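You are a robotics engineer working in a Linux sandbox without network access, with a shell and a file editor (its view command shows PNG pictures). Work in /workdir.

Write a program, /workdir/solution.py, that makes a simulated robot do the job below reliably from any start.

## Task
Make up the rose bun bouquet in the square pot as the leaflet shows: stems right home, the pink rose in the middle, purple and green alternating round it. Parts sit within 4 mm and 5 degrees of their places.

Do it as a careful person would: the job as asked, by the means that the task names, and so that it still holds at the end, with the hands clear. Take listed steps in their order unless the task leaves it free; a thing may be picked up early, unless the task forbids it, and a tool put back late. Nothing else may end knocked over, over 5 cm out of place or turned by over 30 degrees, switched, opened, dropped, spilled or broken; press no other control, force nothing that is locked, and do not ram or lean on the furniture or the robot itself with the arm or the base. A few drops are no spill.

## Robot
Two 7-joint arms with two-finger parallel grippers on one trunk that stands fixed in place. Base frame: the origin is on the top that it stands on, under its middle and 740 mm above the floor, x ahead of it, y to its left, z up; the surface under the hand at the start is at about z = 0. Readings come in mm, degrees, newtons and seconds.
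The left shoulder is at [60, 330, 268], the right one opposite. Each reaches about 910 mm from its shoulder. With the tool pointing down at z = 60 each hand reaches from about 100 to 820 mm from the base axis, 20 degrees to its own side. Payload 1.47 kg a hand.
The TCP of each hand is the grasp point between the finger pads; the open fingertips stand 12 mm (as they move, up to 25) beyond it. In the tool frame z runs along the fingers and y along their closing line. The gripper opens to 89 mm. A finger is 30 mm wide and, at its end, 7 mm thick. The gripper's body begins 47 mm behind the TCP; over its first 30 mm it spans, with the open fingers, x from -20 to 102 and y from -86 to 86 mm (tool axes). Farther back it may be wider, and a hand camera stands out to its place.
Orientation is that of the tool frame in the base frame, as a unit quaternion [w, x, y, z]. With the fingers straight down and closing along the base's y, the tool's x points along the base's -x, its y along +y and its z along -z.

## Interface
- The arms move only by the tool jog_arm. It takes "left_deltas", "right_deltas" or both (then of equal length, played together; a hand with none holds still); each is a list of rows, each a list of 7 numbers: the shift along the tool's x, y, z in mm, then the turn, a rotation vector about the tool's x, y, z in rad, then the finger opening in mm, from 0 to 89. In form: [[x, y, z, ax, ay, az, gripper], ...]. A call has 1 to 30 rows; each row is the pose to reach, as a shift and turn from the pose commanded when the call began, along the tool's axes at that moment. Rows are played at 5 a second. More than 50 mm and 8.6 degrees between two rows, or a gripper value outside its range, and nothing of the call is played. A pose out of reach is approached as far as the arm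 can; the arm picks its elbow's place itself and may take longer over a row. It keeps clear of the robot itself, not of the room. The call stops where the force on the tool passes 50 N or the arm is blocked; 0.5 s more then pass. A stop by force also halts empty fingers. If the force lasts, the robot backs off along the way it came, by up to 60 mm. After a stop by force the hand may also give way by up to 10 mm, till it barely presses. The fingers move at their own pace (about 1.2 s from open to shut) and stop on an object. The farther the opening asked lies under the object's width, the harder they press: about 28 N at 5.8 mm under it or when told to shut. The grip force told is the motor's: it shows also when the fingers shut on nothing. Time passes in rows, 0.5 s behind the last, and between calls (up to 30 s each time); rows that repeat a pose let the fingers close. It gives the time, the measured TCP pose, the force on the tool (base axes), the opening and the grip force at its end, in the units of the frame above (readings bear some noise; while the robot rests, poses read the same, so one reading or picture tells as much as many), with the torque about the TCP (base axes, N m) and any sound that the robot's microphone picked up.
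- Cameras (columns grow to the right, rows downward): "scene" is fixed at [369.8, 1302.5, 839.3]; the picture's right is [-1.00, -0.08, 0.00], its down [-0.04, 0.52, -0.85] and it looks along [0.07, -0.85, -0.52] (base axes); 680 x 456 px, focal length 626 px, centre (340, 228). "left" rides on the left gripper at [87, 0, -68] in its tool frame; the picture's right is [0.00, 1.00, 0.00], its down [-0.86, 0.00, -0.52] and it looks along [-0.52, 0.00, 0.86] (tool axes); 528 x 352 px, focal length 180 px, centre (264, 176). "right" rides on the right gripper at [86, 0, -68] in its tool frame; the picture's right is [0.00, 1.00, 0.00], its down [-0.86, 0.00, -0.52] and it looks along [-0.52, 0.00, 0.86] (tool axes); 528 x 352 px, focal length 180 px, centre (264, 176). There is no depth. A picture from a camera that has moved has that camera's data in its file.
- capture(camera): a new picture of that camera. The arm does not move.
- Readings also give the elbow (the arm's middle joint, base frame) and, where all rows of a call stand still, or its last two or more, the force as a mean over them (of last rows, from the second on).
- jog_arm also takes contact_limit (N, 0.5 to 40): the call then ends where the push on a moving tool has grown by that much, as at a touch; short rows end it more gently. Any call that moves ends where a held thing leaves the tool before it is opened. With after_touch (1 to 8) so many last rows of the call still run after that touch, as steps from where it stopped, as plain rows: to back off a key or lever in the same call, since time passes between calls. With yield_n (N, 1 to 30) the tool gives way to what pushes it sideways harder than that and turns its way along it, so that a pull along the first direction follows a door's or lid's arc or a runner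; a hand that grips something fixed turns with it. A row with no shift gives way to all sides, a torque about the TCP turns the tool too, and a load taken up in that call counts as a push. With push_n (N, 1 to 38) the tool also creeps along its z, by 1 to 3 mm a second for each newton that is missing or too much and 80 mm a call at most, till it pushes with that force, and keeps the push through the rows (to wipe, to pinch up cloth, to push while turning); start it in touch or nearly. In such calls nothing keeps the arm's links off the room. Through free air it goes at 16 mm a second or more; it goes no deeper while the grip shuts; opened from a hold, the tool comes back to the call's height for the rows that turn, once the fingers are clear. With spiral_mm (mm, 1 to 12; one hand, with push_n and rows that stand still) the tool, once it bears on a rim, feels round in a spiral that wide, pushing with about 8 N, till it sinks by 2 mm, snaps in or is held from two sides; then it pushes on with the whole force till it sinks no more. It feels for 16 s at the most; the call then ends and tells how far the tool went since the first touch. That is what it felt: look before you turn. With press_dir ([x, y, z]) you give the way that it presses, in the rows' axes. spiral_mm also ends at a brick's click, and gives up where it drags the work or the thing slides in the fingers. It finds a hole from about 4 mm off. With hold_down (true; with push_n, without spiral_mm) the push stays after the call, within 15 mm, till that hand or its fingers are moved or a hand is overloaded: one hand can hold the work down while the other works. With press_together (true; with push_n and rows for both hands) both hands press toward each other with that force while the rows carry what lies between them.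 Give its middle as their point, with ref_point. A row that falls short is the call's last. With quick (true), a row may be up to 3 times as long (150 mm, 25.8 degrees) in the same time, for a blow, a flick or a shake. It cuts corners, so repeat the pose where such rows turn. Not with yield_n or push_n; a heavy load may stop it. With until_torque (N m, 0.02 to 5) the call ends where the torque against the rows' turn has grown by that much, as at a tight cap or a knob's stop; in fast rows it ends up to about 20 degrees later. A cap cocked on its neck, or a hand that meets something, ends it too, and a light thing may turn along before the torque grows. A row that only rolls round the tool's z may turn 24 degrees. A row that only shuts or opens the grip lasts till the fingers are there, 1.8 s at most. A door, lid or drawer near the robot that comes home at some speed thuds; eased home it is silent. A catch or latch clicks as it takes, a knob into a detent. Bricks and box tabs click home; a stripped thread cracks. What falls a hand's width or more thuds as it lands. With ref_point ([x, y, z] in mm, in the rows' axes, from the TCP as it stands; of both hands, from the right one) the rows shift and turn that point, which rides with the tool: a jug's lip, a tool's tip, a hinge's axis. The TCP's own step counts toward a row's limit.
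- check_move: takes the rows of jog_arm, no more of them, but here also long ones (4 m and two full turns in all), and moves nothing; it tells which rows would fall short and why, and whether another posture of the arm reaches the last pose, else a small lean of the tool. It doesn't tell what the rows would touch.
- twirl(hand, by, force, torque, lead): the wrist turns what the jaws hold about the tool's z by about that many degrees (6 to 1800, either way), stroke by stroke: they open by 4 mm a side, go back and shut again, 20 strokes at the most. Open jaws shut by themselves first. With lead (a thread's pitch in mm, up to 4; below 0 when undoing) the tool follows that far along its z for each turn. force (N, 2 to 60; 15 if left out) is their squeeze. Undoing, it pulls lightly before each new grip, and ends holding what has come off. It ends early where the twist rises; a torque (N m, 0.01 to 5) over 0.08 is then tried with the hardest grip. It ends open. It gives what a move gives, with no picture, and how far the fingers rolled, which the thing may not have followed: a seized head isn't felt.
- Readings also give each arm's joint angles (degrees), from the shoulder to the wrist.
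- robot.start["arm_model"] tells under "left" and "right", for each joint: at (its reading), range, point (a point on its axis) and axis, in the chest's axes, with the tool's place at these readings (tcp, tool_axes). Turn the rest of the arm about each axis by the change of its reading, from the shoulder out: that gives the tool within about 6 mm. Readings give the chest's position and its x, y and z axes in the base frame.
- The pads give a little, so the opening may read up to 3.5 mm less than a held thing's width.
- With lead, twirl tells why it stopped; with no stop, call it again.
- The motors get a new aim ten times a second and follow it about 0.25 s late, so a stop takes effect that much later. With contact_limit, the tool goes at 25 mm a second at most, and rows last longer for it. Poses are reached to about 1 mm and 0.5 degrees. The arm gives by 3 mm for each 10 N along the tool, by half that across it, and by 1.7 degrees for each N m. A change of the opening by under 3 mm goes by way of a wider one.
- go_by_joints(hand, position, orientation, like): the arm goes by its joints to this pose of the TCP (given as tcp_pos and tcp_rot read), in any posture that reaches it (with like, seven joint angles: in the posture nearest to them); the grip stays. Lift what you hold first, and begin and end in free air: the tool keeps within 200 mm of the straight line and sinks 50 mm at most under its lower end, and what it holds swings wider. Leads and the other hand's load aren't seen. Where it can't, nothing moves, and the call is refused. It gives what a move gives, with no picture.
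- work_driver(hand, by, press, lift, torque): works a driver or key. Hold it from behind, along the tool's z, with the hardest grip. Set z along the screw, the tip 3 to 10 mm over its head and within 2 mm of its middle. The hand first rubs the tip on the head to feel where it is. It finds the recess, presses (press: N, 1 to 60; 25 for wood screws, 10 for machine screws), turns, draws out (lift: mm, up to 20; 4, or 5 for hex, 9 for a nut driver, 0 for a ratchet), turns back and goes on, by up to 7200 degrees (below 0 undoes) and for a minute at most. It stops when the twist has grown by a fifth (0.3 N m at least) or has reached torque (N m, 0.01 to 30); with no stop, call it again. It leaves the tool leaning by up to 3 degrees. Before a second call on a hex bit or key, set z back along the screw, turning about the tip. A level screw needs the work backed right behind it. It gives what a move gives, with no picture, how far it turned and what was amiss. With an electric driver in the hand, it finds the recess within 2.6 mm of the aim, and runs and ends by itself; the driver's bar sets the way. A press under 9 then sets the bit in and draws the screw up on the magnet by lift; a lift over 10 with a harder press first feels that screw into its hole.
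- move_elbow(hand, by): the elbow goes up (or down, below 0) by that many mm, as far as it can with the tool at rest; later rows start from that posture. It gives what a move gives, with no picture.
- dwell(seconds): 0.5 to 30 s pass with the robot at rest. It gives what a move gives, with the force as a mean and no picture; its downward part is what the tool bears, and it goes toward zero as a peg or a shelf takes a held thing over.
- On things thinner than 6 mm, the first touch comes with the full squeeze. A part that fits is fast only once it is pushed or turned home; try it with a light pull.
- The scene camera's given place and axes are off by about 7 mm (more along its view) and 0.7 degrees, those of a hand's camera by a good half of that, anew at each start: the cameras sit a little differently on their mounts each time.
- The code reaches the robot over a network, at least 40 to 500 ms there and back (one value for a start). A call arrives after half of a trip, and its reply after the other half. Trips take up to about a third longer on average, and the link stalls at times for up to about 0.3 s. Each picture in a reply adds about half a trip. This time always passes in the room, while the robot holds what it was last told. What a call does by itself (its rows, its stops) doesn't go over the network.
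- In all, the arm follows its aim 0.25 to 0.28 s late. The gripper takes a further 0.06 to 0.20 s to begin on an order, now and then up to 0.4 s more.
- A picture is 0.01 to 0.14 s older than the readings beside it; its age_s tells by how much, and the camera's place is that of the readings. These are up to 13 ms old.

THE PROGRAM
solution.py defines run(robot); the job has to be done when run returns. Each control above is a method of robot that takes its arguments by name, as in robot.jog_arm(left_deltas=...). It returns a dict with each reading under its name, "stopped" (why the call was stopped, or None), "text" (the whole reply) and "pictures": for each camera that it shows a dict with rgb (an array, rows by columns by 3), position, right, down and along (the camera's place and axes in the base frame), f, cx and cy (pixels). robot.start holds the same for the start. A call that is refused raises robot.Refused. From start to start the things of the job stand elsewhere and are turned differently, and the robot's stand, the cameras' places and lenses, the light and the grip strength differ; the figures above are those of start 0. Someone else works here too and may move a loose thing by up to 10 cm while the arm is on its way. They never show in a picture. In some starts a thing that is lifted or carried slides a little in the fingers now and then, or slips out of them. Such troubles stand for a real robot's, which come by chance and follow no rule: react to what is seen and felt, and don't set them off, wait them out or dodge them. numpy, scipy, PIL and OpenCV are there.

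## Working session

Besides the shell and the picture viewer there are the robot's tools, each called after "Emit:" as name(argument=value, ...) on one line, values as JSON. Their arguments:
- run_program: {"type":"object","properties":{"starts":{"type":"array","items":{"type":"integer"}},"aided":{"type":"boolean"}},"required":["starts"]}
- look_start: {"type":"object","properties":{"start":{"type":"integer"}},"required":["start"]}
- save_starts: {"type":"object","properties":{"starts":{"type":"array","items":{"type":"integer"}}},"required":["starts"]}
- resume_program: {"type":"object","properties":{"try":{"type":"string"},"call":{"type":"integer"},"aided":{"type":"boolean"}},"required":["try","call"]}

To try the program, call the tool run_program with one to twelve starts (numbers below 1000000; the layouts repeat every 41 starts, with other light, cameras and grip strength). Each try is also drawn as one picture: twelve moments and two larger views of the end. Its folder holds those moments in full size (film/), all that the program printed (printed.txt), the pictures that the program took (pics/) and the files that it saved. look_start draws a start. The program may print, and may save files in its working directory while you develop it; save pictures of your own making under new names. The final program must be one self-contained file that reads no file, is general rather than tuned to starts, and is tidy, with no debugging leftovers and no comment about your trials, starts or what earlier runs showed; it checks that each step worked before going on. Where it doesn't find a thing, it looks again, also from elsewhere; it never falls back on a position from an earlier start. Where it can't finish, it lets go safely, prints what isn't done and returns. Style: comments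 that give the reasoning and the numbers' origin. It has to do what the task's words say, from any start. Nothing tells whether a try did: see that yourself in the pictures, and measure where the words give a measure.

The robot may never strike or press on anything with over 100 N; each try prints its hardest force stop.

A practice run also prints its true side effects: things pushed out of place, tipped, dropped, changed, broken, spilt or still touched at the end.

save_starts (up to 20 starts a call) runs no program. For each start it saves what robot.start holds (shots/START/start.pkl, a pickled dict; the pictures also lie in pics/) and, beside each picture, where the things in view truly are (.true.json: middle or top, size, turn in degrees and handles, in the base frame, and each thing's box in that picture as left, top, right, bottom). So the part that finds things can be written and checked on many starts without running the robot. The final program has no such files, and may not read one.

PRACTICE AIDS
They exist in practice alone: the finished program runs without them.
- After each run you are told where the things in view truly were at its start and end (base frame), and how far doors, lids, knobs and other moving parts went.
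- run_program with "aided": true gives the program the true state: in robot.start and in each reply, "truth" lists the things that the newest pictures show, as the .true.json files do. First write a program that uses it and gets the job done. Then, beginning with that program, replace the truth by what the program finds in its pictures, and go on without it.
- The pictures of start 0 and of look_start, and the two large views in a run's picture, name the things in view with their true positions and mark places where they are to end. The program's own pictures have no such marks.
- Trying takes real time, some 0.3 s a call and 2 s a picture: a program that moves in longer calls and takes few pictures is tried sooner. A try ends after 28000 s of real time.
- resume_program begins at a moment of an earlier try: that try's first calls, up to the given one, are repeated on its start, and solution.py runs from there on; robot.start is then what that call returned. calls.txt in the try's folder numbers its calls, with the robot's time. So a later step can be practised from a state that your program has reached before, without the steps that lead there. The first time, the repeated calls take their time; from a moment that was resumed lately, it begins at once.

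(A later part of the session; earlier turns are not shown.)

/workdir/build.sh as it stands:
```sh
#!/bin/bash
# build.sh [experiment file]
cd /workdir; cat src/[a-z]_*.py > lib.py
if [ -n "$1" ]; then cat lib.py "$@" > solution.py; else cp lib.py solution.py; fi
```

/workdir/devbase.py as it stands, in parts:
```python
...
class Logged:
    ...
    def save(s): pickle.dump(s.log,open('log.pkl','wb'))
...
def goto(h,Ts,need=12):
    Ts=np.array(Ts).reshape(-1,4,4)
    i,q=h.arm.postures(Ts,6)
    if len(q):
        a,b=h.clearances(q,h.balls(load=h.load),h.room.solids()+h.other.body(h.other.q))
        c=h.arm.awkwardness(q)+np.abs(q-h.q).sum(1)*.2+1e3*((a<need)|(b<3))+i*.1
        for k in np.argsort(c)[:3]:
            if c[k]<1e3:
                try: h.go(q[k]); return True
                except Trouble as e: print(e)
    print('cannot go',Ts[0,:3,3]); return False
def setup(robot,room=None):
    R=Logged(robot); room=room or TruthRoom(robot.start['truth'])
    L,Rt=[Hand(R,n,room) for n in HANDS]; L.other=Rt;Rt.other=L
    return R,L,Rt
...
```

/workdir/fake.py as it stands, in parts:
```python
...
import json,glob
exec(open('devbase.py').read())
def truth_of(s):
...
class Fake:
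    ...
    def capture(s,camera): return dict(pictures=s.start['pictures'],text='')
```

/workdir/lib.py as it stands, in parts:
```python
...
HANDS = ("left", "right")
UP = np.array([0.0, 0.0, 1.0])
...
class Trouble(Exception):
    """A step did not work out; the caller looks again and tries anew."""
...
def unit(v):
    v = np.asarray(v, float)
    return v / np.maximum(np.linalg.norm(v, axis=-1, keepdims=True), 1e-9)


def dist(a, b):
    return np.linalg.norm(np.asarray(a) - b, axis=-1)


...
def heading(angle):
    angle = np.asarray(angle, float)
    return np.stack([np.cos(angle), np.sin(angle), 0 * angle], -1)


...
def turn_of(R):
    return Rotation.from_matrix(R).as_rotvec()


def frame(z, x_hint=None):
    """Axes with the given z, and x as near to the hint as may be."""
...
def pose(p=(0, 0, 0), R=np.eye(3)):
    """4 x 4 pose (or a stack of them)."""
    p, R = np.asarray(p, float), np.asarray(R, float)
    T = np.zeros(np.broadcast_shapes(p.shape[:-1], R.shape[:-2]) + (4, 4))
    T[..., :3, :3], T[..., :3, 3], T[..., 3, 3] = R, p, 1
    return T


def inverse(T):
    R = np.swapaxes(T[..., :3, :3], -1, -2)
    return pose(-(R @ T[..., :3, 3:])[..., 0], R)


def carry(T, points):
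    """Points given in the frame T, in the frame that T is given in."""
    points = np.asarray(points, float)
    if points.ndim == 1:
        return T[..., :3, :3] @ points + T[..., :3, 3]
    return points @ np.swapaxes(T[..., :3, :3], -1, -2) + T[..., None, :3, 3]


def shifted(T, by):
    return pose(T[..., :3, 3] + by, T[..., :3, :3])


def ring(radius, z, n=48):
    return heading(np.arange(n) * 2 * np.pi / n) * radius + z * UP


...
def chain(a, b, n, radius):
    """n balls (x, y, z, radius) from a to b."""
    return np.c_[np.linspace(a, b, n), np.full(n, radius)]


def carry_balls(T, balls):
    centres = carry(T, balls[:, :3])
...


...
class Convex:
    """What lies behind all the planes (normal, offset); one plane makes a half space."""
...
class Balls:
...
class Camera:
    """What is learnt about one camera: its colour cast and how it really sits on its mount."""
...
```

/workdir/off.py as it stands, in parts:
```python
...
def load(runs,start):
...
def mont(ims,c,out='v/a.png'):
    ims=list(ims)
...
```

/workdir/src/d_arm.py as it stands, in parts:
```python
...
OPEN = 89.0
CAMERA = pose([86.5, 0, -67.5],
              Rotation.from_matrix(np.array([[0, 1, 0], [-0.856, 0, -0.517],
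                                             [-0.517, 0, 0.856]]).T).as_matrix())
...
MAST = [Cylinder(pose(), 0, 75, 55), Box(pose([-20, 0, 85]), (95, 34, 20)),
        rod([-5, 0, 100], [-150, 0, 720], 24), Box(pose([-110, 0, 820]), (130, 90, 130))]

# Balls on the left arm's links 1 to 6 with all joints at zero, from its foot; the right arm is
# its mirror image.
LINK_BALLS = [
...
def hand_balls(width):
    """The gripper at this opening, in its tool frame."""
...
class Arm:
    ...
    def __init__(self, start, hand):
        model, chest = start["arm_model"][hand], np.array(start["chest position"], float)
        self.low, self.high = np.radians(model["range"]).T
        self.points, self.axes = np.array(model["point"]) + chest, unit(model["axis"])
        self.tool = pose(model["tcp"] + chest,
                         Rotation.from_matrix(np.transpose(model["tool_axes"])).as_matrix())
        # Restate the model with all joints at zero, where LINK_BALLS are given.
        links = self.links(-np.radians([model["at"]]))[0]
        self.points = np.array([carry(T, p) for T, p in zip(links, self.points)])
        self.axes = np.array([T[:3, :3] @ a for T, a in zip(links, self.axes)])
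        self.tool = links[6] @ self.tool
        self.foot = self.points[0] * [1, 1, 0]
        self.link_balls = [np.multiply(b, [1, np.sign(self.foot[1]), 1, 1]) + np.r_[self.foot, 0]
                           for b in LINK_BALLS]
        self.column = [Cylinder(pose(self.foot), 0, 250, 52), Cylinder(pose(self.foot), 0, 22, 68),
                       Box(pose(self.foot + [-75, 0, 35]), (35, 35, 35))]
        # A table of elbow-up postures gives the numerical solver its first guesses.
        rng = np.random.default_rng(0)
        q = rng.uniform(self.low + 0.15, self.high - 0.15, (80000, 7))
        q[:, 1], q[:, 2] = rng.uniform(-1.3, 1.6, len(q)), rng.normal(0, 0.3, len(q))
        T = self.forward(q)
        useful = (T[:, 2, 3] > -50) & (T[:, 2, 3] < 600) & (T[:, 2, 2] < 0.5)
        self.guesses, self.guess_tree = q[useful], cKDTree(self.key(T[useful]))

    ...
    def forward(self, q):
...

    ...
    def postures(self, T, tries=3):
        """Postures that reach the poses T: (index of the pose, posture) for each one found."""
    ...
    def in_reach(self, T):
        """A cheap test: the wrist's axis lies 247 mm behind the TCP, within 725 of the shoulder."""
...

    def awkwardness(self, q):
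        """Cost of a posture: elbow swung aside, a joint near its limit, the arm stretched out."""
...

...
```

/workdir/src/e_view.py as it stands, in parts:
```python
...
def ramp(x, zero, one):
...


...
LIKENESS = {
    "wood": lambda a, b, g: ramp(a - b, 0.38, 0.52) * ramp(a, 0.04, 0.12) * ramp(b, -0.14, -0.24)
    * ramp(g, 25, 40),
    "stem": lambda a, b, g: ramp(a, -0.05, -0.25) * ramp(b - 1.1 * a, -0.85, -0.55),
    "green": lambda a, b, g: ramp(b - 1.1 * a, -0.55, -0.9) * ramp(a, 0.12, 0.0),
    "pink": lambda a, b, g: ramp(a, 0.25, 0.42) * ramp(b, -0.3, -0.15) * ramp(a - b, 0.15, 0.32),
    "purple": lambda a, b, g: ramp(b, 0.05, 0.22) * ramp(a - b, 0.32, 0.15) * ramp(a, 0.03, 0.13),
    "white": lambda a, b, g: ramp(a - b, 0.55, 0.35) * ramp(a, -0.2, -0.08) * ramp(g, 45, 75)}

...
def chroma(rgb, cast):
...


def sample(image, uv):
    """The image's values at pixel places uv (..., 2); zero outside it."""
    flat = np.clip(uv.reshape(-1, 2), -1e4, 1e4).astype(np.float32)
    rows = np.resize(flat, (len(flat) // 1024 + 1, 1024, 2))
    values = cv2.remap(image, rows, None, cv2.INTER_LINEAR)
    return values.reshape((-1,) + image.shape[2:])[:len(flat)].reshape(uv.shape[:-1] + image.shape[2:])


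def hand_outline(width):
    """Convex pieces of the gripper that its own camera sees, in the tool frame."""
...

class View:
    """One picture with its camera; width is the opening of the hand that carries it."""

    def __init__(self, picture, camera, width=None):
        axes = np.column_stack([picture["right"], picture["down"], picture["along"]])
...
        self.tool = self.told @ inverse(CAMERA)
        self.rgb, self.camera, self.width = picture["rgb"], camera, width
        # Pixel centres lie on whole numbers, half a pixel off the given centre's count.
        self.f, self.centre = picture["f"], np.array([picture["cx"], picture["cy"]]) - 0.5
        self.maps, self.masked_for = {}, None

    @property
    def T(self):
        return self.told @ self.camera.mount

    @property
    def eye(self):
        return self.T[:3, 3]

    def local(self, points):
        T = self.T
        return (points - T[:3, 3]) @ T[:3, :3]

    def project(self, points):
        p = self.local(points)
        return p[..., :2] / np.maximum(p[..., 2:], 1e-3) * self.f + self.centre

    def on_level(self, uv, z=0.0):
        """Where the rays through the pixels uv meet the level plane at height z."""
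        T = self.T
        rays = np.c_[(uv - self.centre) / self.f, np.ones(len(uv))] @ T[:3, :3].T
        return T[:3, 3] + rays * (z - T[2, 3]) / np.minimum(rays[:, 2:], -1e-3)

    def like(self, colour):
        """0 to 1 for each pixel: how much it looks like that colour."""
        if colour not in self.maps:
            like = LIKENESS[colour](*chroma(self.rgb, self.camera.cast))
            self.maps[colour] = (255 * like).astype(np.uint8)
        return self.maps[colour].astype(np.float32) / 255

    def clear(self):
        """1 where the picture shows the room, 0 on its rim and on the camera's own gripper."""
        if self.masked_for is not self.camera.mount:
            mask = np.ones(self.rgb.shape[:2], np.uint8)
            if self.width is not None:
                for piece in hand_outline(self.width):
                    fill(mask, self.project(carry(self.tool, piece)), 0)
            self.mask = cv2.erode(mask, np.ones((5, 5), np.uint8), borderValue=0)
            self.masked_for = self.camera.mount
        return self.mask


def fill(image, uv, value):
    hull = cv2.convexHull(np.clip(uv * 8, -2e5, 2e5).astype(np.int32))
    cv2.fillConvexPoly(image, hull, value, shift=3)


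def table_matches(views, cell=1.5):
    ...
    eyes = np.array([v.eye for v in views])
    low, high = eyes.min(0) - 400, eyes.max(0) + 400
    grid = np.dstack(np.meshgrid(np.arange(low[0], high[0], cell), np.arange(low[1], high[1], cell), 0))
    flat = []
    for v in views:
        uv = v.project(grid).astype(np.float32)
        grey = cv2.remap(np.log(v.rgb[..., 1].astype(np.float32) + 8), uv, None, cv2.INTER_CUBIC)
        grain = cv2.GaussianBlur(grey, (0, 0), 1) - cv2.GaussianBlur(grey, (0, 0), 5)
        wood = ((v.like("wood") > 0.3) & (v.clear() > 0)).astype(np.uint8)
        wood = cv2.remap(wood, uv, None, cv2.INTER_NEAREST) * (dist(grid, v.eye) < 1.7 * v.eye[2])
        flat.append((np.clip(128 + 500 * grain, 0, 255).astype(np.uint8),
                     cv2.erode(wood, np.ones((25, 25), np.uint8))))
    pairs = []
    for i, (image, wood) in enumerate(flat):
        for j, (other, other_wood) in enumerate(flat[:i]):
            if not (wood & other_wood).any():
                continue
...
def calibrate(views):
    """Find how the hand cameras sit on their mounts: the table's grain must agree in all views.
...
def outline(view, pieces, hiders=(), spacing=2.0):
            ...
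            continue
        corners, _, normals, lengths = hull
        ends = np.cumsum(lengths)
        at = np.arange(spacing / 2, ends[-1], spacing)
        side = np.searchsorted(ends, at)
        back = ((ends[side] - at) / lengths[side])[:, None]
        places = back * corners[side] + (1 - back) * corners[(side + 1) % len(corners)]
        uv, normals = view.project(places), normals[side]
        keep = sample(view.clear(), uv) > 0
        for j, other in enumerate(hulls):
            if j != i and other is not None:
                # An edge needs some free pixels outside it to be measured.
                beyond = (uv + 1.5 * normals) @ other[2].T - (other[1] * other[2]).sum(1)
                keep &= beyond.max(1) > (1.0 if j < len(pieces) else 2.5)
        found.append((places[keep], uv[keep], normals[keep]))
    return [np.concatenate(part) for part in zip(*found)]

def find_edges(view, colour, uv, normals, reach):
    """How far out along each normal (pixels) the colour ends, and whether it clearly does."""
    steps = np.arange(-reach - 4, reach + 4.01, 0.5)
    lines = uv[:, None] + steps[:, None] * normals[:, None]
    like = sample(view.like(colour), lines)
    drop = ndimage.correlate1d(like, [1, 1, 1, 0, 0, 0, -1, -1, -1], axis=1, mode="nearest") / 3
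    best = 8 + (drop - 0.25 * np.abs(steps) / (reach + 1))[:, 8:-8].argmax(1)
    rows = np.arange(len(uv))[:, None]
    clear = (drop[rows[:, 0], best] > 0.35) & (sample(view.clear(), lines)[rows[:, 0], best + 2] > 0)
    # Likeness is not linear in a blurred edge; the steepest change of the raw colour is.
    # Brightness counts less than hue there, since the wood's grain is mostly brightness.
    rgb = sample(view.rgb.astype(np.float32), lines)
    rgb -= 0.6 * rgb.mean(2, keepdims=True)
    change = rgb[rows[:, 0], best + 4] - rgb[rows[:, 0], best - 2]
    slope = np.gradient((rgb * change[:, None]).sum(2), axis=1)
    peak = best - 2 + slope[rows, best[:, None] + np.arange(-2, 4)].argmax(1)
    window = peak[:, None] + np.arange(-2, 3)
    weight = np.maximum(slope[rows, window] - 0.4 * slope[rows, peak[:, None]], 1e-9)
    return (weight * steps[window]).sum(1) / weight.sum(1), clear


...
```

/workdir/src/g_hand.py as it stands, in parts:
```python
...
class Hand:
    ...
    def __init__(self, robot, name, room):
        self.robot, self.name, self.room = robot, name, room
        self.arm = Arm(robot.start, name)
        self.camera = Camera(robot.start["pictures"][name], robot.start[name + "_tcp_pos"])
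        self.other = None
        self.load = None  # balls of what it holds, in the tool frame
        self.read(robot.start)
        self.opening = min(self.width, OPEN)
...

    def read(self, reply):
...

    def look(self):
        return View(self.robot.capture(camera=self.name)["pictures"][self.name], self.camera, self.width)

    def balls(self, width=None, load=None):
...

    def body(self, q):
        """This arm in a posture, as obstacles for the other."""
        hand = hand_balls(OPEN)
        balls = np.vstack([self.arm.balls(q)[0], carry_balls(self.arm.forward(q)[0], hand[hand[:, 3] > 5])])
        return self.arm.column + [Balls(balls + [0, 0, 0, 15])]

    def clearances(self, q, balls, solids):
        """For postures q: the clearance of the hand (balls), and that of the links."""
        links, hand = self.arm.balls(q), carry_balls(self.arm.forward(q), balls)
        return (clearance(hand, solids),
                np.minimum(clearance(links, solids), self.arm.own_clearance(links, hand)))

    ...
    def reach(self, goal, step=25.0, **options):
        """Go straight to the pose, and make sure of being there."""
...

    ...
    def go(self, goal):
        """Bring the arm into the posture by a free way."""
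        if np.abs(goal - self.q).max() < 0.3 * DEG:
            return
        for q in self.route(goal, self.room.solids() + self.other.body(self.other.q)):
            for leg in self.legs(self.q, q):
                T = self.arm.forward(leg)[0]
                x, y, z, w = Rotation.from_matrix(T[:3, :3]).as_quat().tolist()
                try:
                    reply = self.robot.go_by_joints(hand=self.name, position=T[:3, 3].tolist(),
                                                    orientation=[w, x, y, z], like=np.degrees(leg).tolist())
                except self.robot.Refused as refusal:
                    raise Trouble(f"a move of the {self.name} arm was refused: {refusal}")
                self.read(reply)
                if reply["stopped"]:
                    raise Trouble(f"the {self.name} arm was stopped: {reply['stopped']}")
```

View /workdir/v/a.png

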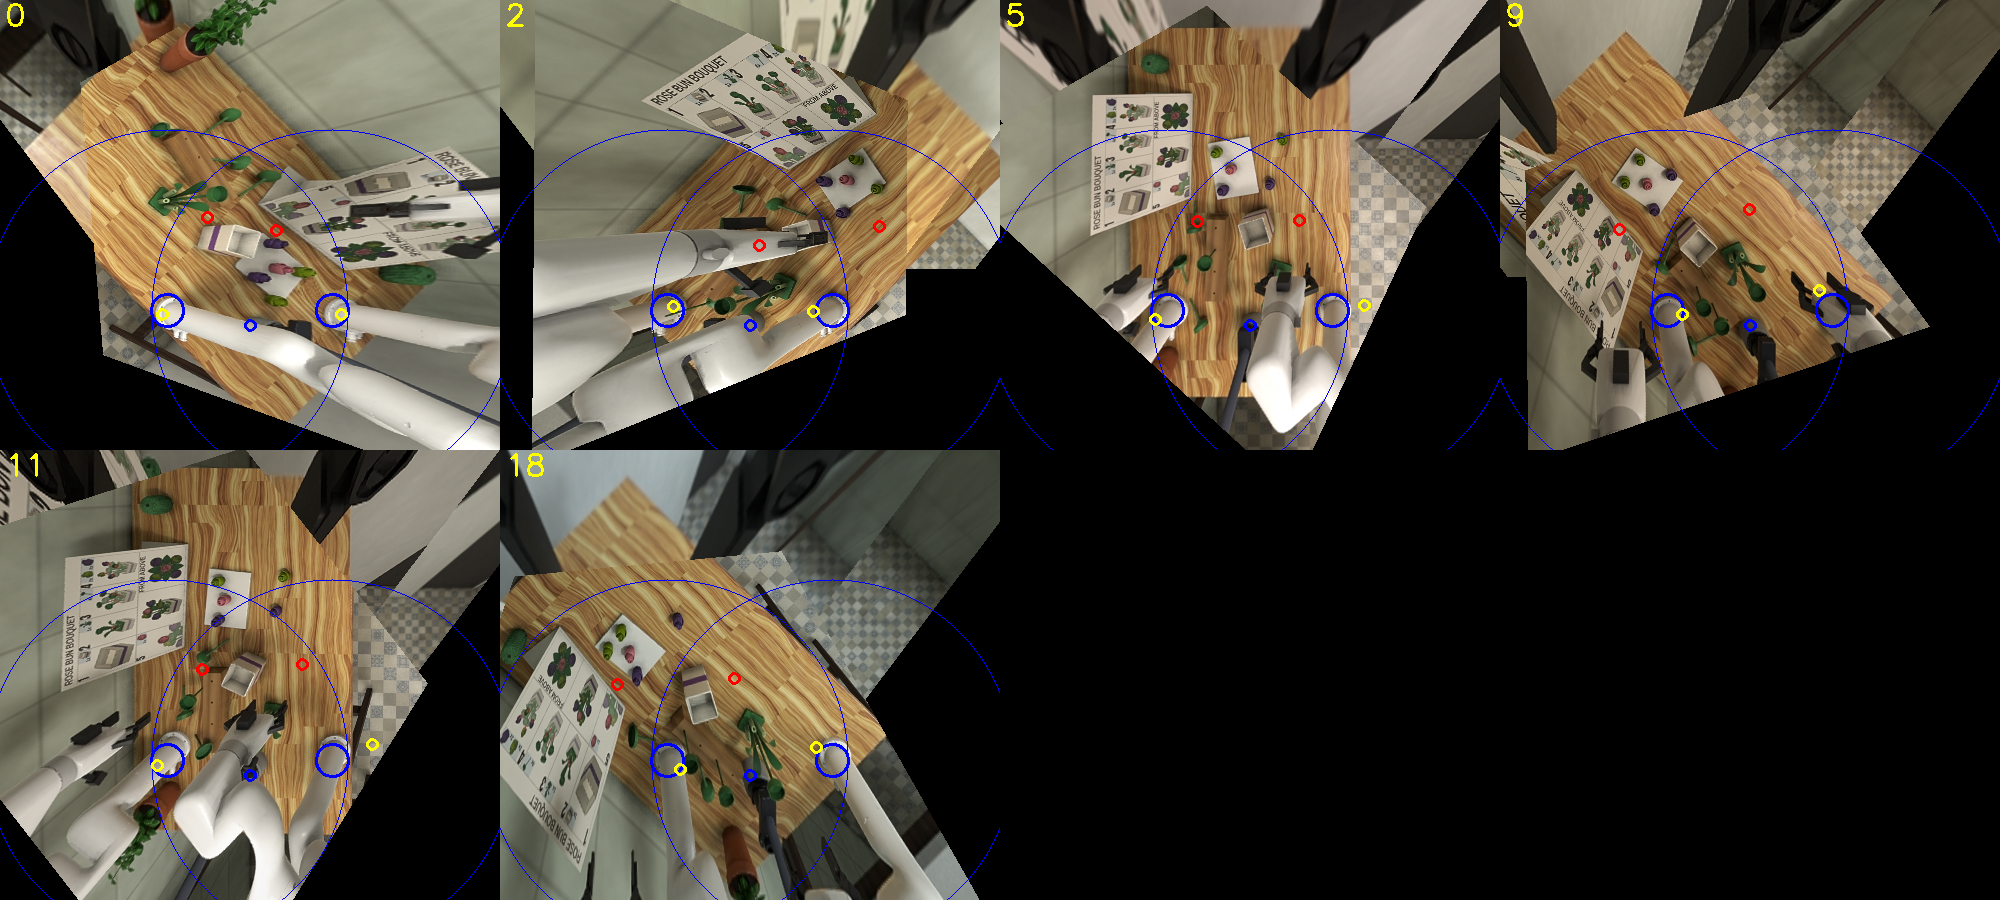

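```bash
cd /workdir; python3 - <<'E'
s=open('src/e_view.py').read()
a=s.index('class View:'); b=s.index('def fill(')
s=s[:a]+'''class View:
    """One picture with its camera.

    width: the opening of the hand that carries it; body: balls of the robot that may be in the way.
    """

    def __init__(self, picture, camera, width=None, body=()):
        axes = np.column_stack([picture["right"], picture["down"], picture["along"]])
        self.told = pose(picture["position"] + camera.offset, Rotation.from_matrix(axes).as_matrix())
        self.tool = self.told @ inverse(CAMERA)
        self.rgb, self.camera, self.width, self.body = picture["rgb"], camera, width, body
        # Pixel centres lie on whole numbers, half a pixel off the given centre's count.
        self.f, self.centre = picture["f"], np.array([picture["cx"], picture["cy"]]) - 0.5
        self.maps, self.drawn_for = {}, None

    @property
    def T(self):
        return self.told @ self.camera.mount

    @property
    def eye(self):
        return self.T[:3, 3]

    def local(self, points):
        T = self.T
        return (points - T[:3, 3]) @ T[:3, :3]

    def project(self, points):
        p = self.local(points)
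        return p[..., :2] / np.maximum(p[..., 2:], 1e-3) * self.f + self.centre

    def on_level(self, uv, z=0.0):
        """Where the rays through the pixels uv meet the level plane at height z."""
        T = self.T
        rays = np.c_[(uv - self.centre) / self.f, np.ones(len(uv))] @ T[:3, :3].T
        return T[:3, 3] + rays * (z - T[2, 3]) / np.minimum(rays[:, 2:], -1e-3)

    def like(self, colour):
        """0 to 1 for each pixel: how much it looks like that colour."""
        if colour not in self.maps:
            self.maps[colour] = LIKENESS[colour](*chroma(self.rgb, self.camera.cast))
        return self.maps[colour]

    def sight(self):
        """For each pixel, how far one sees before the robot is in the way; 0 on the own gripper."""
        if self.drawn_for is not self.camera.mount:
            far = np.full(self.rgb.shape[:2], 5000, np.float32)
            for ball in sorted(self.body, key=lambda ball: -dist(ball[:3], self.eye)):
                rim = carry(pose(ball[:3], frame(ball[:3] - self.eye)), ring(1.05 * ball[3], 0, 12))
                if self.local(rim)[:, 2].max() > 20:
                    fill(far, self.project(rim), dist(ball[:3], self.eye))
            if self.width is not None:
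                for piece in hand_outline(self.width):
                    fill(far, self.project(carry(self.tool, piece)), 0)
            self.far = cv2.erode(far, np.ones((5, 5), np.uint8), borderValue=0)
            self.drawn_for = self.camera.mount
        return self.far

    def sees(self, points):
        """Which points are in the picture and not behind the robot."""
        return sample(self.sight(), self.project(points), cv2.INTER_NEAREST) > dist(points, self.eye)


'''+s[b:]
s=s.replace('def sample(image, uv):','def sample(image, uv, how=cv2.INTER_LINEAR):').replace('cv2.remap(image, rows, None, cv2.INTER_LINEAR)','cv2.remap(image, rows, None, how)')
s=s.replace('(v.clear() > 0)','(v.sight() > 4000)')
s=s.replace('keep = sample(view.clear(), uv) > 0','keep = view.sees(places)')
s=s.replace('(sample(view.clear(), lines)[rows[:, 0], best + 2] > 0)','(sample(view.sight(), lines)[rows[:, 0], best + 2] > 0)')
s=s.replace('''* ramp(g, 45, 75)}''','''* ramp(g, 45, 75),
    # The floor's small pattern shows as fine detail in brightness; the walls are plain.
    "floor": lambda a, b, g: ramp(roughness(g), 0.015, 0.03) * ramp(a - b, 0.5, 0.35)}''')
s=s.replace('''def sample(''','''def roughness(g):
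    detail = np.abs(np.log(g / cv2.GaussianBlur(g, (0, 0), 2.5)))
    return cv2.medianBlur(np.minimum(1000 * detail, 255).astype(np.uint8), 11) / np.float32(1000)


def sample(''',1)
open('src/e_view.py','w').write(s)

s=open('src/g_hand.py').read()
s=s.replace('''        self.first_view = View(robot.start["pictures"][name], self.camera, self.width)
''','')
s=s.replace('''        return View(self.robot.capture(camera=self.name)["pictures"][self.name], self.camera, self.width)
''','''        picture = self.robot.capture(camera=self.name)["pictures"][self.name]
        body = [self.arm.balls(self.q)[0, :14], self.other.shape(self.other.q), MAST_BALLS,
                self.arm.column_balls, self.other.arm.column_balls]
        return View(picture, self.camera, self.width, np.vstack(body))
''')
a=s.index('    def body('); b=s.index('    def clearances')
s=s[:a]+'''    def shape(self, q):
        """The larger balls of this arm and its hand in a posture."""
        hand = hand_balls(OPEN)
        hand = np.vstack([hand[hand[:, 3] > 6], [(0, y, -5, 22) for y in (-48, 48)]])
        return np.vstack([self.arm.balls(q)[0], carry_balls(self.arm.forward(q)[0], hand)])

    def body(self):
        """This arm as obstacles for the other."""
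        return self.arm.column + [Balls(self.shape(self.q) + [0, 0, 0, 12])]

'''+s[b:]
s=s.replace('self.other.body(self.other.q)','self.other.body()')
open('src/g_hand.py','w').write(s)
s=open('src/d_arm.py').read()
s=s.replace('''
# Balls on the left''','''MAST_BALLS = np.vstack([chain([0, 0, 35], [0, 0, 60], 2, 55), chain([50, 0, 88], [-90, 0, 88], 5, 32),
                        chain([-5, 0, 100], [-150, 0, 720], 20, 26)])

# Balls on the left''')
s=s.replace('''        # A table of elbow''','''        self.column_balls = chain(self.foot + 20 * UP, self.foot + 230 * UP, 7, 52)
        # A table of elbow''')
open('src/d_arm.py','w').write(s)
s=open('devbase.py').read()
s=s.replace('h.other.body(h.other.q)','h.other.body()')
open('devbase.py','w').write(s)
E
cat > src/f_find.py <<'E'
# ------------------------------------------------------------------ finding the table

def plan_grid(low, high, cell, z=0.0):
    """Points of a level grid, rows along y and columns along x."""
    return np.dstack(np.meshgrid(np.arange(low[0], high[0], cell), np.arange(low[1], high[1], cell), z))


def votes(views, colour, points, blur=0.0):
    """For each point, its mean likeness to the colour in the views that see it, and their number."""
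    total, seen = np.zeros(points.shape[:-1]), np.zeros(points.shape[:-1])
    for view in views:
        like = cv2.GaussianBlur(view.like(colour), (0, 0), blur) if blur else view.like(colour)
        sees = view.sees(points)
        total += sees * sample(like, view.project(points))
        seen += sees
    return total / np.maximum(seen, 1), seen


def find_table(views):
    """The table's corners, and a wall along each edge beyond which no floor is to be seen."""
    grid = plan_grid((-900, -1400), (1600, 1400), 8)
    wood, seen = votes(views, "wood", grid)
    labels, _ = ndimage.label(ndimage.binary_opening((wood > 0.5) & (seen >= 2), iterations=2))
    sizes = np.bincount(labels.ravel())
    # Things on the table may cut its picture in pieces; each large piece belongs to it.
    top = (labels > 0) & (sizes[labels] > 0.1 * sizes[1:].max(initial=0))
    if top.sum() < 2000:
        raise Trouble("the table is not to be seen")
    corners = np.c_[cv2.boxPoints(cv2.minAreaRect(grid[top][:, :2].astype(np.float32))), np.zeros(4)]
    walls = []
    for a, b in zip(corners, np.roll(corners, -1, 0)):
        out = unit((a + b) / 2 - corners.mean(0))
        beyond = np.linspace(a, b, 60)[5:-5, None] + np.array([30, 50, 70, 90])[:, None] * out
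        floor, seen = votes(views, "floor", beyond)
        if (floor * seen).sum() <= 0.35 * seen.sum():
            walls.append(Convex([-out], [-out @ a]))
    return corners, walls


E
cat > x3.py <<'E'
class Blanket:
    def __init__(s): s.S=[Convex([UP],[290])]+MAST
    def solids(s): return s.S
def run(robot):
    room=Blanket()
    R,L,G=setup(robot,room); R.verbose=False
    V=[]
    for h in (L,G): h.reach(shifted(h.T,UP*(400-h.T[2,3])),45)
    for h in (L,G):
        q0=h.q.copy()
        turns=np.radians([-135,-45,45,135]); 
        if q0[6]>0: turns=turns[::-1]
        for a in turns:
            try: h.go(np.r_[q0[:6],a])
            except Trouble as e: print(e); continue
            V.append(h.look()); V[-1].hand=h.name
    corners,walls=find_table(V); print(corners[:,:2].ravel(),[(w.normals,w.offsets) for w in walls])
    room.S=[Convex([UP],[300])]+MAST+walls
    grid=plan_grid(corners.min(0),corners.max(0),50).reshape(-1,3)
    hull=corners[:,:2].astype(np.float32)
    grid=grid[[cv2.pointPolygonTest(hull,tuple(p[:2]),True)>10 for p in grid]]
    cells=grid[np.minimum(dist(grid,L.arm.foot),dist(grid,G.arm.foot))<900]
    def gain(v,ref=None):
        d=dist(cells,v.eye); return v.sees(cells)*np.minimum(1,(520/d)**4)
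    cover=sum(gain(v) for v in V)
    t=time.time()
    C=[]
    rng=np.random.default_rng(0)
    for h in (L,G):
        p=cells[rng.integers(len(cells),size=300)]+UP*rng.uniform(350,420,(300,1))
        T=pose(p,frame(np.tile(-UP,(300,1)),heading(rng.uniform(0,7,300)))); T=T[h.arm.in_reach(T)]
        i,q=h.arm.postures(T,1)
        pic=robot.start['pictures'][h.name]; v0=View(pic,h.camera,OPEN); 
        for k,qq in zip(i,q):
            P=carry(v0.tool@inverse(T[k]),cells); d=dist(P,v0.eye)
            C.append((h,qq,v0.sees(P)*np.minimum(1,(520/d)**4)))
    print(len(C),time.time()-t)
    for n in range(12):
        need=np.exp(-cover/1.5)
        count={h:sum(v.camera is h.camera for v in V) for h in (L,G)}
        score=np.array([(g*need).sum()*(1.5 if count[h]<7 else 1)/(1+h.arm.awkwardness(q[None])[0]) for h,q,g in C])
        for k in np.argsort(-score):
            h,q,g=C[k]
            a,b=h.clearances(q[None],h.balls(),room.solids()+h.other.body())
            if a[0]>25 and b[0]>20:
                try: h.go(q); break
                except Trouble as e: print(e)
        C.pop(k)
        V.append(h.look()); V[-1].hand=h.name; cover+=gain(V[-1]); print(h.name,h.T[:3,3],np.percentile(cover,[0,5,25,50]))
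    t=time.time()
    print(list(calibrate(V).values()),time.time()-t)
    for h in (L,G): print(h.camera.mount[:3,3],300*turn_of(h.camera.mount[:3,:3]))
    for e,v in zip(R.log,V): e['body']=v.body
    R.save()
E
./build.sh devbase.py x3.py
```

```text
(no output)
```

Emit:
run_program(starts=[0,2,5,9,26,17], aided=true)

```text
start 0: the program ran to its end; ended at 28 s after 30 calls; force stops 0; side effects: none; picture: runs/008_start0/film.png
truly, at the start (base frame, mm): square gift pot middle [346.0, 177.0, 44.0], turned 163.0 degrees; stem holder middle [498.0, 368.0, 82.0], turned -129.0 degrees; pink steamed rose middle [240.0, -54.0, 29.0], turned -129.0 degrees; cupped stem middle [774.0, 354.0, 15.0], turned 153.0 degrees; purple steamed rose middle [208.0, 25.0, 29.0], turned 84.0 degrees; cupped stem middle [792.0, 177.0, 15.0], turned 39.0 degrees; green steamed rose middle [117.0, -48.0, 25.0], turned 58.0 degrees; cupped stem middle [655.0, 148.0, 15.0], turned -13.0 degrees; purple steamed rose middle [335.0, -37.0, 29.0], turned -37.0 degrees; cupped stem middle [558.0, 29.0, 15.0], turned 42.0 degrees; green steamed rose middle [229.0, -142.0, 29.0], turned 81.0 degrees; leaflet middle [437.0, -232.0, 133.0], turned -127.0 degrees; stem rack middle [624.0, 249.0, 20.0], turned -145.0 degrees; bun board middle [240.0, -54.0, 4.0], turned -129.0 degrees
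truly, at the end (base frame, mm): square gift pot middle [346.0, 177.0, 44.0], turned 163.0 degrees; stem holder middle [498.0, 368.0, 82.0], turned -129.0 degrees; pink steamed rose middle [240.0, -54.0, 29.0], turned -129.0 degrees; cupped stem middle [774.0, 354.0, 15.0], turned 153.0 degrees; purple steamed rose middle [208.0, 25.0, 29.0], turned 84.0 degrees; cupped stem middle [792.0, 177.0, 15.0], turned 39.0 degrees; green steamed rose middle [117.0, -48.0, 25.0], turned 58.0 degrees; cupped stem middle [655.0, 148.0, 15.0], turned -13.0 degrees; purple steamed rose middle [335.0, -37.0, 29.0], turned -37.0 degrees; cupped stem middle [558.0, 29.0, 15.0], turned 42.0 degrees; green steamed rose middle [229.0, -142.0, 29.0], turned 81.0 degrees; leaflet middle [437.0, -232.0, 133.0], turned -127.0 degrees; bun board middle [240.0, -54.0, 4.0], turned -129.0 degrees; stem rack middle [624.0, 249.0, 20.0], turned -145.0 degrees
[-422.65  -65.2   204.07 -705.85 1287.01  353.55  660.29  994.19] [(array([[ 0.71,  0.7 , -0.  ]]), array([-347.72]))]
249 0.12427377700805664
right [ 374.2 -108.3  401.1] [0.   0.16 0.81 1.94]
right [ 374.2 -108.3  401.1] [0.   0.16 0.89 2.13]
right [ 374.2 -108.3  401.1] [0.   0.16 0.9  2.24]
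right [ 374.2 -108.3  401.1] [0.   0.16 0.94 2.39]
right [ 374.2 -108.3  401.1] [0.   0.16 0.99 2.5 ]
right [ 374.2 -108.3  401.1] [0.   0.16 0.99 2.71]
right [ 374.2 -108.3  401.1] [0.   0.16 1.02 2.88]
right [ 374.2 -108.3  401.1] [0.   0.16 1.04 2.93]
right [ 374.2 -108.3  401.1] [0.   0.16 1.08 3.08]
right [ 374.2 -108.3  401.1] [0.   0.16 1.1  3.24]
left [429.3 171.3 399. ] [0.   0.18 1.19 3.45]
right [ 374.2 -108.3  401.1] [0.   0.18 1.22 3.59]
[np.int64(1210), np.int64(4790)] 4.688808441162109
[ 3.68  1.32 -2.28] [0.09 0.04 1.31]
[-0.87  0.16  0.79] [ 1.42  0.46 -0.9 ]

start 2: the program ran to its end; ended at 34 s after 30 calls; force stops 0; side effects: none; picture: runs/008_start2/film.png
truly, at the start (base frame, mm): square gift pot middle [364.0, -281.0, 44.0], turned 107.0 degrees; stem holder middle [152.0, -127.0, 82.0], turned 156.0 degrees; pink steamed rose middle [576.0, -399.0, 29.0], turned -56.0 degrees; cupped stem middle [92.0, 144.0, 58.0], turned 179.0 degrees; purple steamed rose middle [449.0, -382.0, 26.0], turned 87.0 degrees; cupped stem middle [372.0, 113.0, 15.0], turned -77.0 degrees; green steamed rose middle [542.0, -516.0, 26.0], turned -100.0 degrees; cupped stem middle [494.0, 28.0, 15.0], turned 63.0 degrees; purple steamed rose middle [573.0, -310.0, 29.0], turned 84.0 degrees; cupped stem middle [461.0, -165.0, 15.0], turned 154.0 degrees; green steamed rose middle [657.0, -434.0, 29.0], turned 154.0 degrees; bun board middle [576.0, -399.0, 4.0], turned -56.0 degrees; stem rack middle [253.0, 25.0, 20.0], turned -39.0 degrees
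truly, at the end (base frame, mm): square gift pot middle [364.0, -281.0, 44.0], turned 107.0 degrees; stem holder middle [152.0, -127.0, 82.0], turned 156.0 degrees; pink steamed rose middle [576.0, -399.0, 29.0], turned -56.0 degrees; cupped stem middle [92.0, 144.0, 58.0], turned 179.0 degrees; purple steamed rose middle [449.0, -382.0, 26.0], turned 87.0 degrees; cupped stem middle [372.0, 113.0, 15.0], turned -77.0 degrees; green steamed rose middle [542.0, -516.0, 26.0], turned -100.0 degrees; cupped stem middle [494.0, 28.0, 15.0], turned 63.0 degrees; purple steamed rose middle [573.0, -310.0, 29.0], turned 84.0 degrees; cupped stem middle [461.0, -165.0, 15.0], turned 154.0 degrees; green steamed rose middle [657.0, -434.0, 29.0], turned 154.0 degrees; stem rack middle [253.0, 25.0, 20.0], turned -39.0 degrees
[ -420.    16.   644. -1048.  1280.  -412.   216.   652.] [(array([[-0.71,  0.71, -0.  ]]), array([-1196.42]))]
281 0.043363094329833984
right [ 392.4 -518.7  398.8] [0.   0.19 1.04 2.1 ]
right [ 392.4 -518.7  398.8] [0.   0.19 1.11 2.21]
right [ 392.4 -518.7  398.8] [0.   0.19 1.14 2.44]
right [ 392.4 -518.7  398.8] [0.   0.19 1.14 2.53]
right [ 392.4 -518.7  398.8] [0.   0.19 1.14 2.69]
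right [ 392.4 -518.7  398.8] [0.   0.19 1.14 2.8 ]
right [ 392.4 -518.7  398.8] [0.   0.19 1.14 2.86]
right [ 392.4 -518.7  398.8] [0.   0.19 1.14 2.99]
right [ 392.4 -518.7  398.8] [0.   0.19 1.14 3.08]
right [ 392.4 -518.7  398.8] [0.   0.19 1.14 3.15]
right [ 392.4 -518.7  398.8] [0.   0.19 1.14 3.41]
right [ 392.4 -518.7  398.8] [0.   0.19 1.14 3.66]
[np.int64(235), np.int64(4023)] 10.314902544021606
[ 0.16 -3.96  2.12] [-0.74  0.22  0.88]
[-0.29  1.26 -4.55] [ 1.54 -1.48 -0.96]

start 5: the program ran to its end; ended at 28 s after 30 calls; force stops 0; side effects: none; picture: runs/008_start5/film.png
truly, at the start (base frame, mm): square gift pot middle [418.0, -30.0, 44.0], turned -74.0 degrees; stem holder middle [214.0, -104.0, 82.0], turned -17.0 degrees; pink steamed rose middle [634.0, 79.0, 29.0], turned 9.0 degrees; cupped stem middle [58.0, 229.0, 15.0], turned -57.0 degrees; purple steamed rose middle [573.0, -71.0, 21.0], turned -102.0 degrees; cupped stem middle [220.0, 277.0, 15.0], turned 98.0 degrees; green steamed rose middle [750.0, -123.0, 21.0], turned 105.0 degrees; cupped stem middle [328.0, 137.0, 66.0], turned -2.0 degrees; purple steamed rose middle [553.0, 113.0, 29.0], turned 149.0 degrees; cupped stem middle [448.0, 230.0, 15.0], turned -84.0 degrees; green steamed rose middle [701.0, 137.0, 29.0], turned -141.0 degrees; stem rack middle [284.0, 139.0, 20.0], turned -2.0 degrees; bun board middle [634.0, 79.0, 4.0], turned 9.0 degrees; leaflet middle [727.0, 341.0, 133.0], turned -1.0 degrees
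truly, at the end (base frame, mm): square gift pot middle [418.0, -30.0, 44.0], turned -74.0 degrees; stem holder middle [214.0, -104.0, 82.0], turned -17.0 degrees; pink steamed rose middle [634.0, 79.0, 29.0], turned 9.0 degrees; cupped stem middle [58.0, 229.0, 15.0], turned -57.0 degrees; purple steamed rose middle [573.0, -71.0, 21.0], turned -102.0 degrees; cupped stem middle [220.0, 277.0, 15.0], turned 98.0 degrees; green steamed rose middle [750.0, -123.0, 21.0], turned 105.0 degrees; cupped stem middle [328.0, 137.0, 66.0], turned -2.0 degrees; purple steamed rose middle [553.0, 113.0, 29.0], turned 149.0 degrees; cupped stem middle [448.0, 230.0, 15.0], turned -84.0 degrees; green steamed rose middle [701.0, 137.0, 29.0], turned -141.0 degrees; stem rack middle [284.0, 139.0, 20.0], turned -2.0 degrees
[-303.67 -383.51 1187.86 -392.28 1193.1   499.83 -298.42  508.6 ] [(array([[-1.  ,  0.01, -0.  ]]), array([-1190.14]))]
290 0.1308882236480713
right [ 417.6 -199.6  399.4] [0.   0.16 1.01 2.47]
right [ 417.6 -199.6  399.4] [0.   0.21 1.11 2.76]
right [ 417.6 -199.6  399.4] [0.   0.25 1.25 3.02]
right [ 417.6 -199.6  399.4] [0.   0.26 1.33 3.31]
right [ 417.6 -199.6  399.4] [0.   0.27 1.46 3.6 ]
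right [ 417.6 -199.6  399.4] [0.   0.27 1.61 3.85]
right [ 417.6 -199.6  399.4] [0.   0.27 1.67 4.11]
right [ 417.6 -199.6  399.4] [0.   0.27 1.72 4.33]
left [412.9 209.5 398.3] [0.   0.31 2.   4.91]
left [412.9 209.5 398.3] [0.   0.33 2.21 5.47]
left [412.9 209.5 398.3] [0.   0.34 2.46 5.97]
left [412.9 209.5 398.3] [0.   0.34 2.67 6.54]
[np.int64(937), np.int64(3109)] 5.14176344871521
[1.53 0.45 1.22] [-0.96  1.43  1.35]
[-0.93  3.24 -4.06] [0.08 0.93 1.4 ]

start 9: the program ran to its end; ended at 30 s after 30 calls; force stops 0; side effects: none; picture: runs/008_start9/film.png
truly, at the start (base frame, mm): square gift pot middle [384.0, 242.0, 44.0], turned -43.0 degrees; stem holder middle [297.0, 73.0, 82.0], turned -154.0 degrees; pink steamed rose middle [584.0, 423.0, 29.0], turned 56.0 degrees; cupped stem middle [-32.0, 194.0, 15.0], turned -167.0 degrees; purple steamed rose middle [621.0, 332.0, 29.0], turned 149.0 degrees; cupped stem middle [138.0, 172.0, 66.0], turned 44.0 degrees; green steamed rose middle [676.0, 454.0, 29.0], turned -107.0 degrees; cupped stem middle [200.0, 233.0, 66.0], turned 44.0 degrees; purple steamed rose middle [484.0, 397.0, 29.0], turned 151.0 degrees; cupped stem middle [304.0, 341.0, 15.0], turned -116.0 degrees; green steamed rose middle [587.0, 511.0, 29.0], turned -94.0 degrees; leaflet middle [403.0, 645.0, 133.0], turned 40.0 degrees; bun board middle [584.0, 423.0, 4.0], turned 56.0 degrees; stem rack middle [168.0, 203.0, 20.0], turned 44.0 degrees
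truly, at the end (base frame, mm): square gift pot middle [384.0, 242.0, 44.0], turned -43.0 degrees; stem holder middle [297.0, 73.0, 82.0], turned -154.0 degrees; pink steamed rose middle [584.0, 423.0, 29.0], turned 56.0 degrees; cupped stem middle [-32.0, 194.0, 15.0], turned -167.0 degrees; purple steamed rose middle [621.0, 332.0, 29.0], turned 149.0 degrees; cupped stem middle [138.0, 172.0, 66.0], turned 44.0 degrees; green steamed rose middle [676.0, 454.0, 29.0], turned -107.0 degrees; cupped stem middle [200.0, 233.0, 66.0], turned 44.0 degrees; purple steamed rose middle [484.0, 397.0, 29.0], turned 151.0 degrees; cupped stem middle [304.0, 341.0, 15.0], turned -116.0 degrees; green steamed rose middle [587.0, 511.0, 29.0], turned -94.0 degrees; leaflet middle [403.0, 645.0, 133.0], turned 40.0 degrees
[-511.17   80.81  120.85 -564.96 1201.04  492.25  569.01 1138.01] [(array([[-0.71, -0.7 , -0.  ]]), array([-1202.65]))]
283 0.04418230056762695
right [462.3  -0.7 401.6] [0.   0.   0.74 2.01]
left [382.  520.9 400.1] [0.   0.   0.8  2.34]
left [382.  520.9 400.1] [0.   0.   0.89 2.54]
left [382.  520.9 400.1] [0.   0.   0.89 2.88]
left [382.  520.9 400.1] [0.   0.   0.89 3.22]
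left [382.  520.9 400.1] [0.   0.   0.89 3.34]
left [382.  520.9 400.1] [0.   0.   0.89 3.6 ]
left [382.  520.9 400.1] [0.   0.   0.89 3.76]
left [382.  520.9 400.1] [0.   0.   0.89 3.88]
left [382.  520.9 400.1] [0.   0.   0.89 4.12]
left [382.  520.9 400.1] [0.   0.   0.89 4.35]
left [382.  520.9 400.1] [0.   0.   0.89 4.46]
[np.int64(5328), np.int64(386)] 9.272670984268188
[-0.22 -1.15  6.2 ] [-2.28 -0.16 -0.62]
[ 0.46 -1.46 -3.77] [ 2.26  0.35 -1.22]

start 26: the program ran to its end; ended at 25 s after 30 calls; force stops 0; side effects: none; picture: runs/008_start26/film.png
truly, at the start (base frame, mm): square gift pot middle [264.0, 85.0, 44.0], turned -51.0 degrees; stem holder middle [278.0, 321.0, 82.0], turned 163.0 degrees; pink steamed rose middle [399.0, -222.0, 29.0], turned -93.0 degrees; cupped stem middle [503.0, 478.0, 15.0], turned 19.0 degrees; purple steamed rose middle [137.0, -27.0, 21.0], turned 33.0 degrees; cupped stem middle [572.0, 166.0, 15.0], turned -160.0 degrees; green steamed rose middle [347.0, -294.0, 29.0], turned -23.0 degrees; cupped stem middle [454.0, 261.0, 66.0], turned -91.0 degrees; purple steamed rose middle [450.0, -150.0, 29.0], turned 47.0 degrees; cupped stem middle [452.0, 179.0, 66.0], turned -91.0 degrees; green steamed rose middle [441.0, -299.0, 29.0], turned 117.0 degrees; bun board middle [399.0, -222.0, 4.0], turned -93.0 degrees; leaflet middle [652.0, -165.0, 133.0], turned -84.0 degrees
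truly, at the end (base frame, mm): square gift pot middle [264.0, 85.0, 44.0], turned -51.0 degrees; stem holder middle [278.0, 321.0, 82.0], turned 163.0 degrees; pink steamed rose middle [399.0, -222.0, 29.0], turned -93.0 degrees; cupped stem middle [503.0, 478.0, 15.0], turned 19.0 degrees; purple steamed rose middle [137.0, -27.0, 21.0], turned 33.0 degrees; cupped stem middle [572.0, 166.0, 15.0], turned -160.0 degrees; green steamed rose middle [347.0, -294.0, 29.0], turned -23.0 degrees; cupped stem middle [454.0, 261.0, 66.0], turned -91.0 degrees; purple steamed rose middle [450.0, -150.0, 29.0], turned 47.0 degrees; cupped stem middle [452.0, 179.0, 66.0], turned -91.0 degrees; green steamed rose middle [441.0, -299.0, 29.0], turned 117.0 degrees; bun board middle [399.0, -222.0, 4.0], turned -93.0 degrees
[ -97.79  795.85  -87.83 -696.99  804.66 -691.04  794.71  801.8 ] [(array([[-0.01,  1.  , -0.  ]]), array([-696.38]))]
276 0.04635953903198242
left [318.5  30.7 399.5] [0.   0.09 0.53 2.07]
right [ 348.7 -303.8  399.7] [0.   0.09 0.58 2.23]
right [ 348.7 -303.8  399.7] [0.   0.09 0.63 2.44]
left [318.5  30.7 399.5] [0.   0.09 0.66 2.66]
right [ 348.7 -303.8  399.7] [0.   0.09 0.69 2.75]
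right [ 348.7 -303.8  399.7] [0.   0.09 0.72 2.83]
right [ 348.7 -303.8  399.7] [0.   0.09 0.76 2.89]
right [ 348.7 -303.8  399.7] [0.   0.09 0.79 3.02]
right [ 348.7 -303.8  399.7] [0.   0.09 0.79 3.03]
right [ 348.7 -303.8  399.7] [0.   0.09 0.82 3.13]
right [ 348.7 -303.8  399.7] [0.   0.09 0.86 3.21]
right [ 348.7 -303.8  399.7] [0.   0.09 0.91 3.26]
[np.int64(1309), np.int64(4388)] 5.766814470291138
[-1.74 -1.03 -1.99] [-1.24 -0.68 -1.39]
[-2.02  2.22  0.66] [-0.71 -2.34  0.54]

start 17: the program ran to its end; ended at 32 s after 30 calls; force stops 0; side effects: none; picture: runs/008_start17/film.png
truly, at the start (base frame, mm): square gift pot middle [232.0, 331.0, 44.0], turned -68.0 degrees; stem holder middle [209.0, 584.0, 82.0], turned -91.0 degrees; pink steamed rose middle [211.0, 100.0, 29.0], turned -106.0 degrees; cupped stem middle [453.0, 738.0, 15.0], turned -135.0 degrees; purple steamed rose middle [125.0, 151.0, 26.0], turned 173.0 degrees; cupped stem middle [513.0, 547.0, 17.0], turned 174.0 degrees; green steamed rose middle [156.0, 34.0, 29.0], turned 142.0 degrees; cupped stem middle [512.0, 442.0, 15.0], turned 178.0 degrees; purple steamed rose middle [321.0, 133.0, 26.0], turned 149.0 degrees; cupped stem middle [387.0, 365.0, 15.0], turned -38.0 degrees; green steamed rose middle [236.0, 15.0, 29.0], turned 104.0 degrees; leaflet middle [555.0, 42.0, 133.0], turned -97.0 degrees; bun board middle [211.0, 100.0, 4.0], turned -106.0 degrees; stem rack middle [348.0, 570.0, 20.0], turned -90.0 degrees
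truly, at the end (base frame, mm): square gift pot middle [232.0, 331.0, 44.0], turned -68.0 degrees; stem holder middle [209.0, 584.0, 82.0], turned -91.0 degrees; pink steamed rose middle [211.0, 100.0, 29.0], turned -106.0 degrees; cupped stem middle [453.0, 738.0, 15.0], turned -135.0 degrees; purple steamed rose middle [125.0, 151.0, 26.0], turned 173.0 degrees; cupped stem middle [513.0, 547.0, 17.0], turned 174.0 degrees; green steamed rose middle [156.0, 34.0, 29.0], turned 142.0 degrees; cupped stem middle [512.0, 442.0, 15.0], turned 178.0 degrees; purple steamed rose middle [321.0, 133.0, 26.0], turned 149.0 degrees; cupped stem middle [387.0, 365.0, 15.0], turned -38.0 degrees; green steamed rose middle [236.0, 15.0, 29.0], turned 104.0 degrees; leaflet middle [555.0, 42.0, 133.0], turned -97.0 degrees; stem rack middle [348.0, 570.0, 20.0], turned -90.0 degrees; bun board middle [211.0, 100.0, 4.0], turned -106.0 degrees
[-196. -400.  708. -400.  708. 1112. -196. 1112.] [(array([[-0.,  1., -0.]]), array([-400.]))]
267 0.0429844856262207
left [186.3 710.5 398.4] [0.   0.28 1.29 2.39]
right [388.4  40.2 399.9] [0.   0.28 1.4  2.64]
right [388.4  40.2 399.9] [0.   0.28 1.54 2.83]
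left [186.3 710.5 398.4] [0.   0.28 1.69 3.22]
left [186.3 710.5 398.4] [0.   0.28 1.8  3.49]
left [186.3 710.5 398.4] [0.   0.28 1.85 3.72]
left [186.3 710.5 398.4] [0.   0.28 1.96 3.88]
left [186.3 710.5 398.4] [0.   0.28 2.06 4.04]
left [186.3 710.5 398.4] [0.   0.28 2.06 4.1 ]
left [186.3 710.5 398.4] [0.   0.28 2.06 4.25]
left [186.3 710.5 398.4] [0.   0.28 2.06 4.43]
left [186.3 710.5 398.4] [0.   0.28 2.06 4.51]
[np.int64(2907), np.int64(262)] 8.433370113372803
[2.69 0.01 3.29] [ 1.94 -0.43  0.25]
[1.86 2.56 1.68] [ 2.25  1.28 -0.23]
```

```bash
cd /workdir; cat >> off.py <<'E'
def loadrun(run,cal=True):
    s=int(run.split('start')[1]); S=pickle.load(open(f'shots/{s%41}/start.pkl','rb')) if os.path.exists(f'shots/{s}') else None
    L=pickle.load(open(f'runs/{run}/log.pkl','rb'))
    cams={h:Camera(S['pictures'][h],S.get(h+'_tcp_pos')) for h in HANDS}
    V=[]
    for e in L:
        v=View(e['pic'],cams[e['h']],e['rd'][e['h']+'_width'],e.get('body',())); v.e=e; V.append(v)
    f=f'runs/{run}/mount.pkl'
    if cal:
        if not os.path.exists(f): calibrate(V); pickle.dump({h:cams[h].mount for h in HANDS},open(f,'wb'))
        for h,m in pickle.load(open(f,'rb')).items(): cams[h].mount=m
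    return V
E
cat > t1.py <<'E'
from off import *
ims=[]
for s,ks in((0,(5,7)),(5,(0,2)),(9,(1,3)),(17,(5,1))):
    V=loadrun(f'008_start{s}',0)
    for k in ks:
        v=V[k]; a,b,g=chroma(v.rgb,v.camera.cast)
        im=v.rgb[...,::-1].copy(); im[...,2]=np.where(v.sight()<4000,np.minimum(im[...,2].astype(int)+70,255),im[...,2])
        ims+=[im,cv2.applyColorMap(np.clip(roughness(g)*255/.08,0,255).astype(np.uint8),cv2.COLORMAP_JET)]
mont([cv2.resize(i,None,fx=.85,fy=.85) for i in ims],4)
E
python3 t1.py
```

```text
(no output)
```

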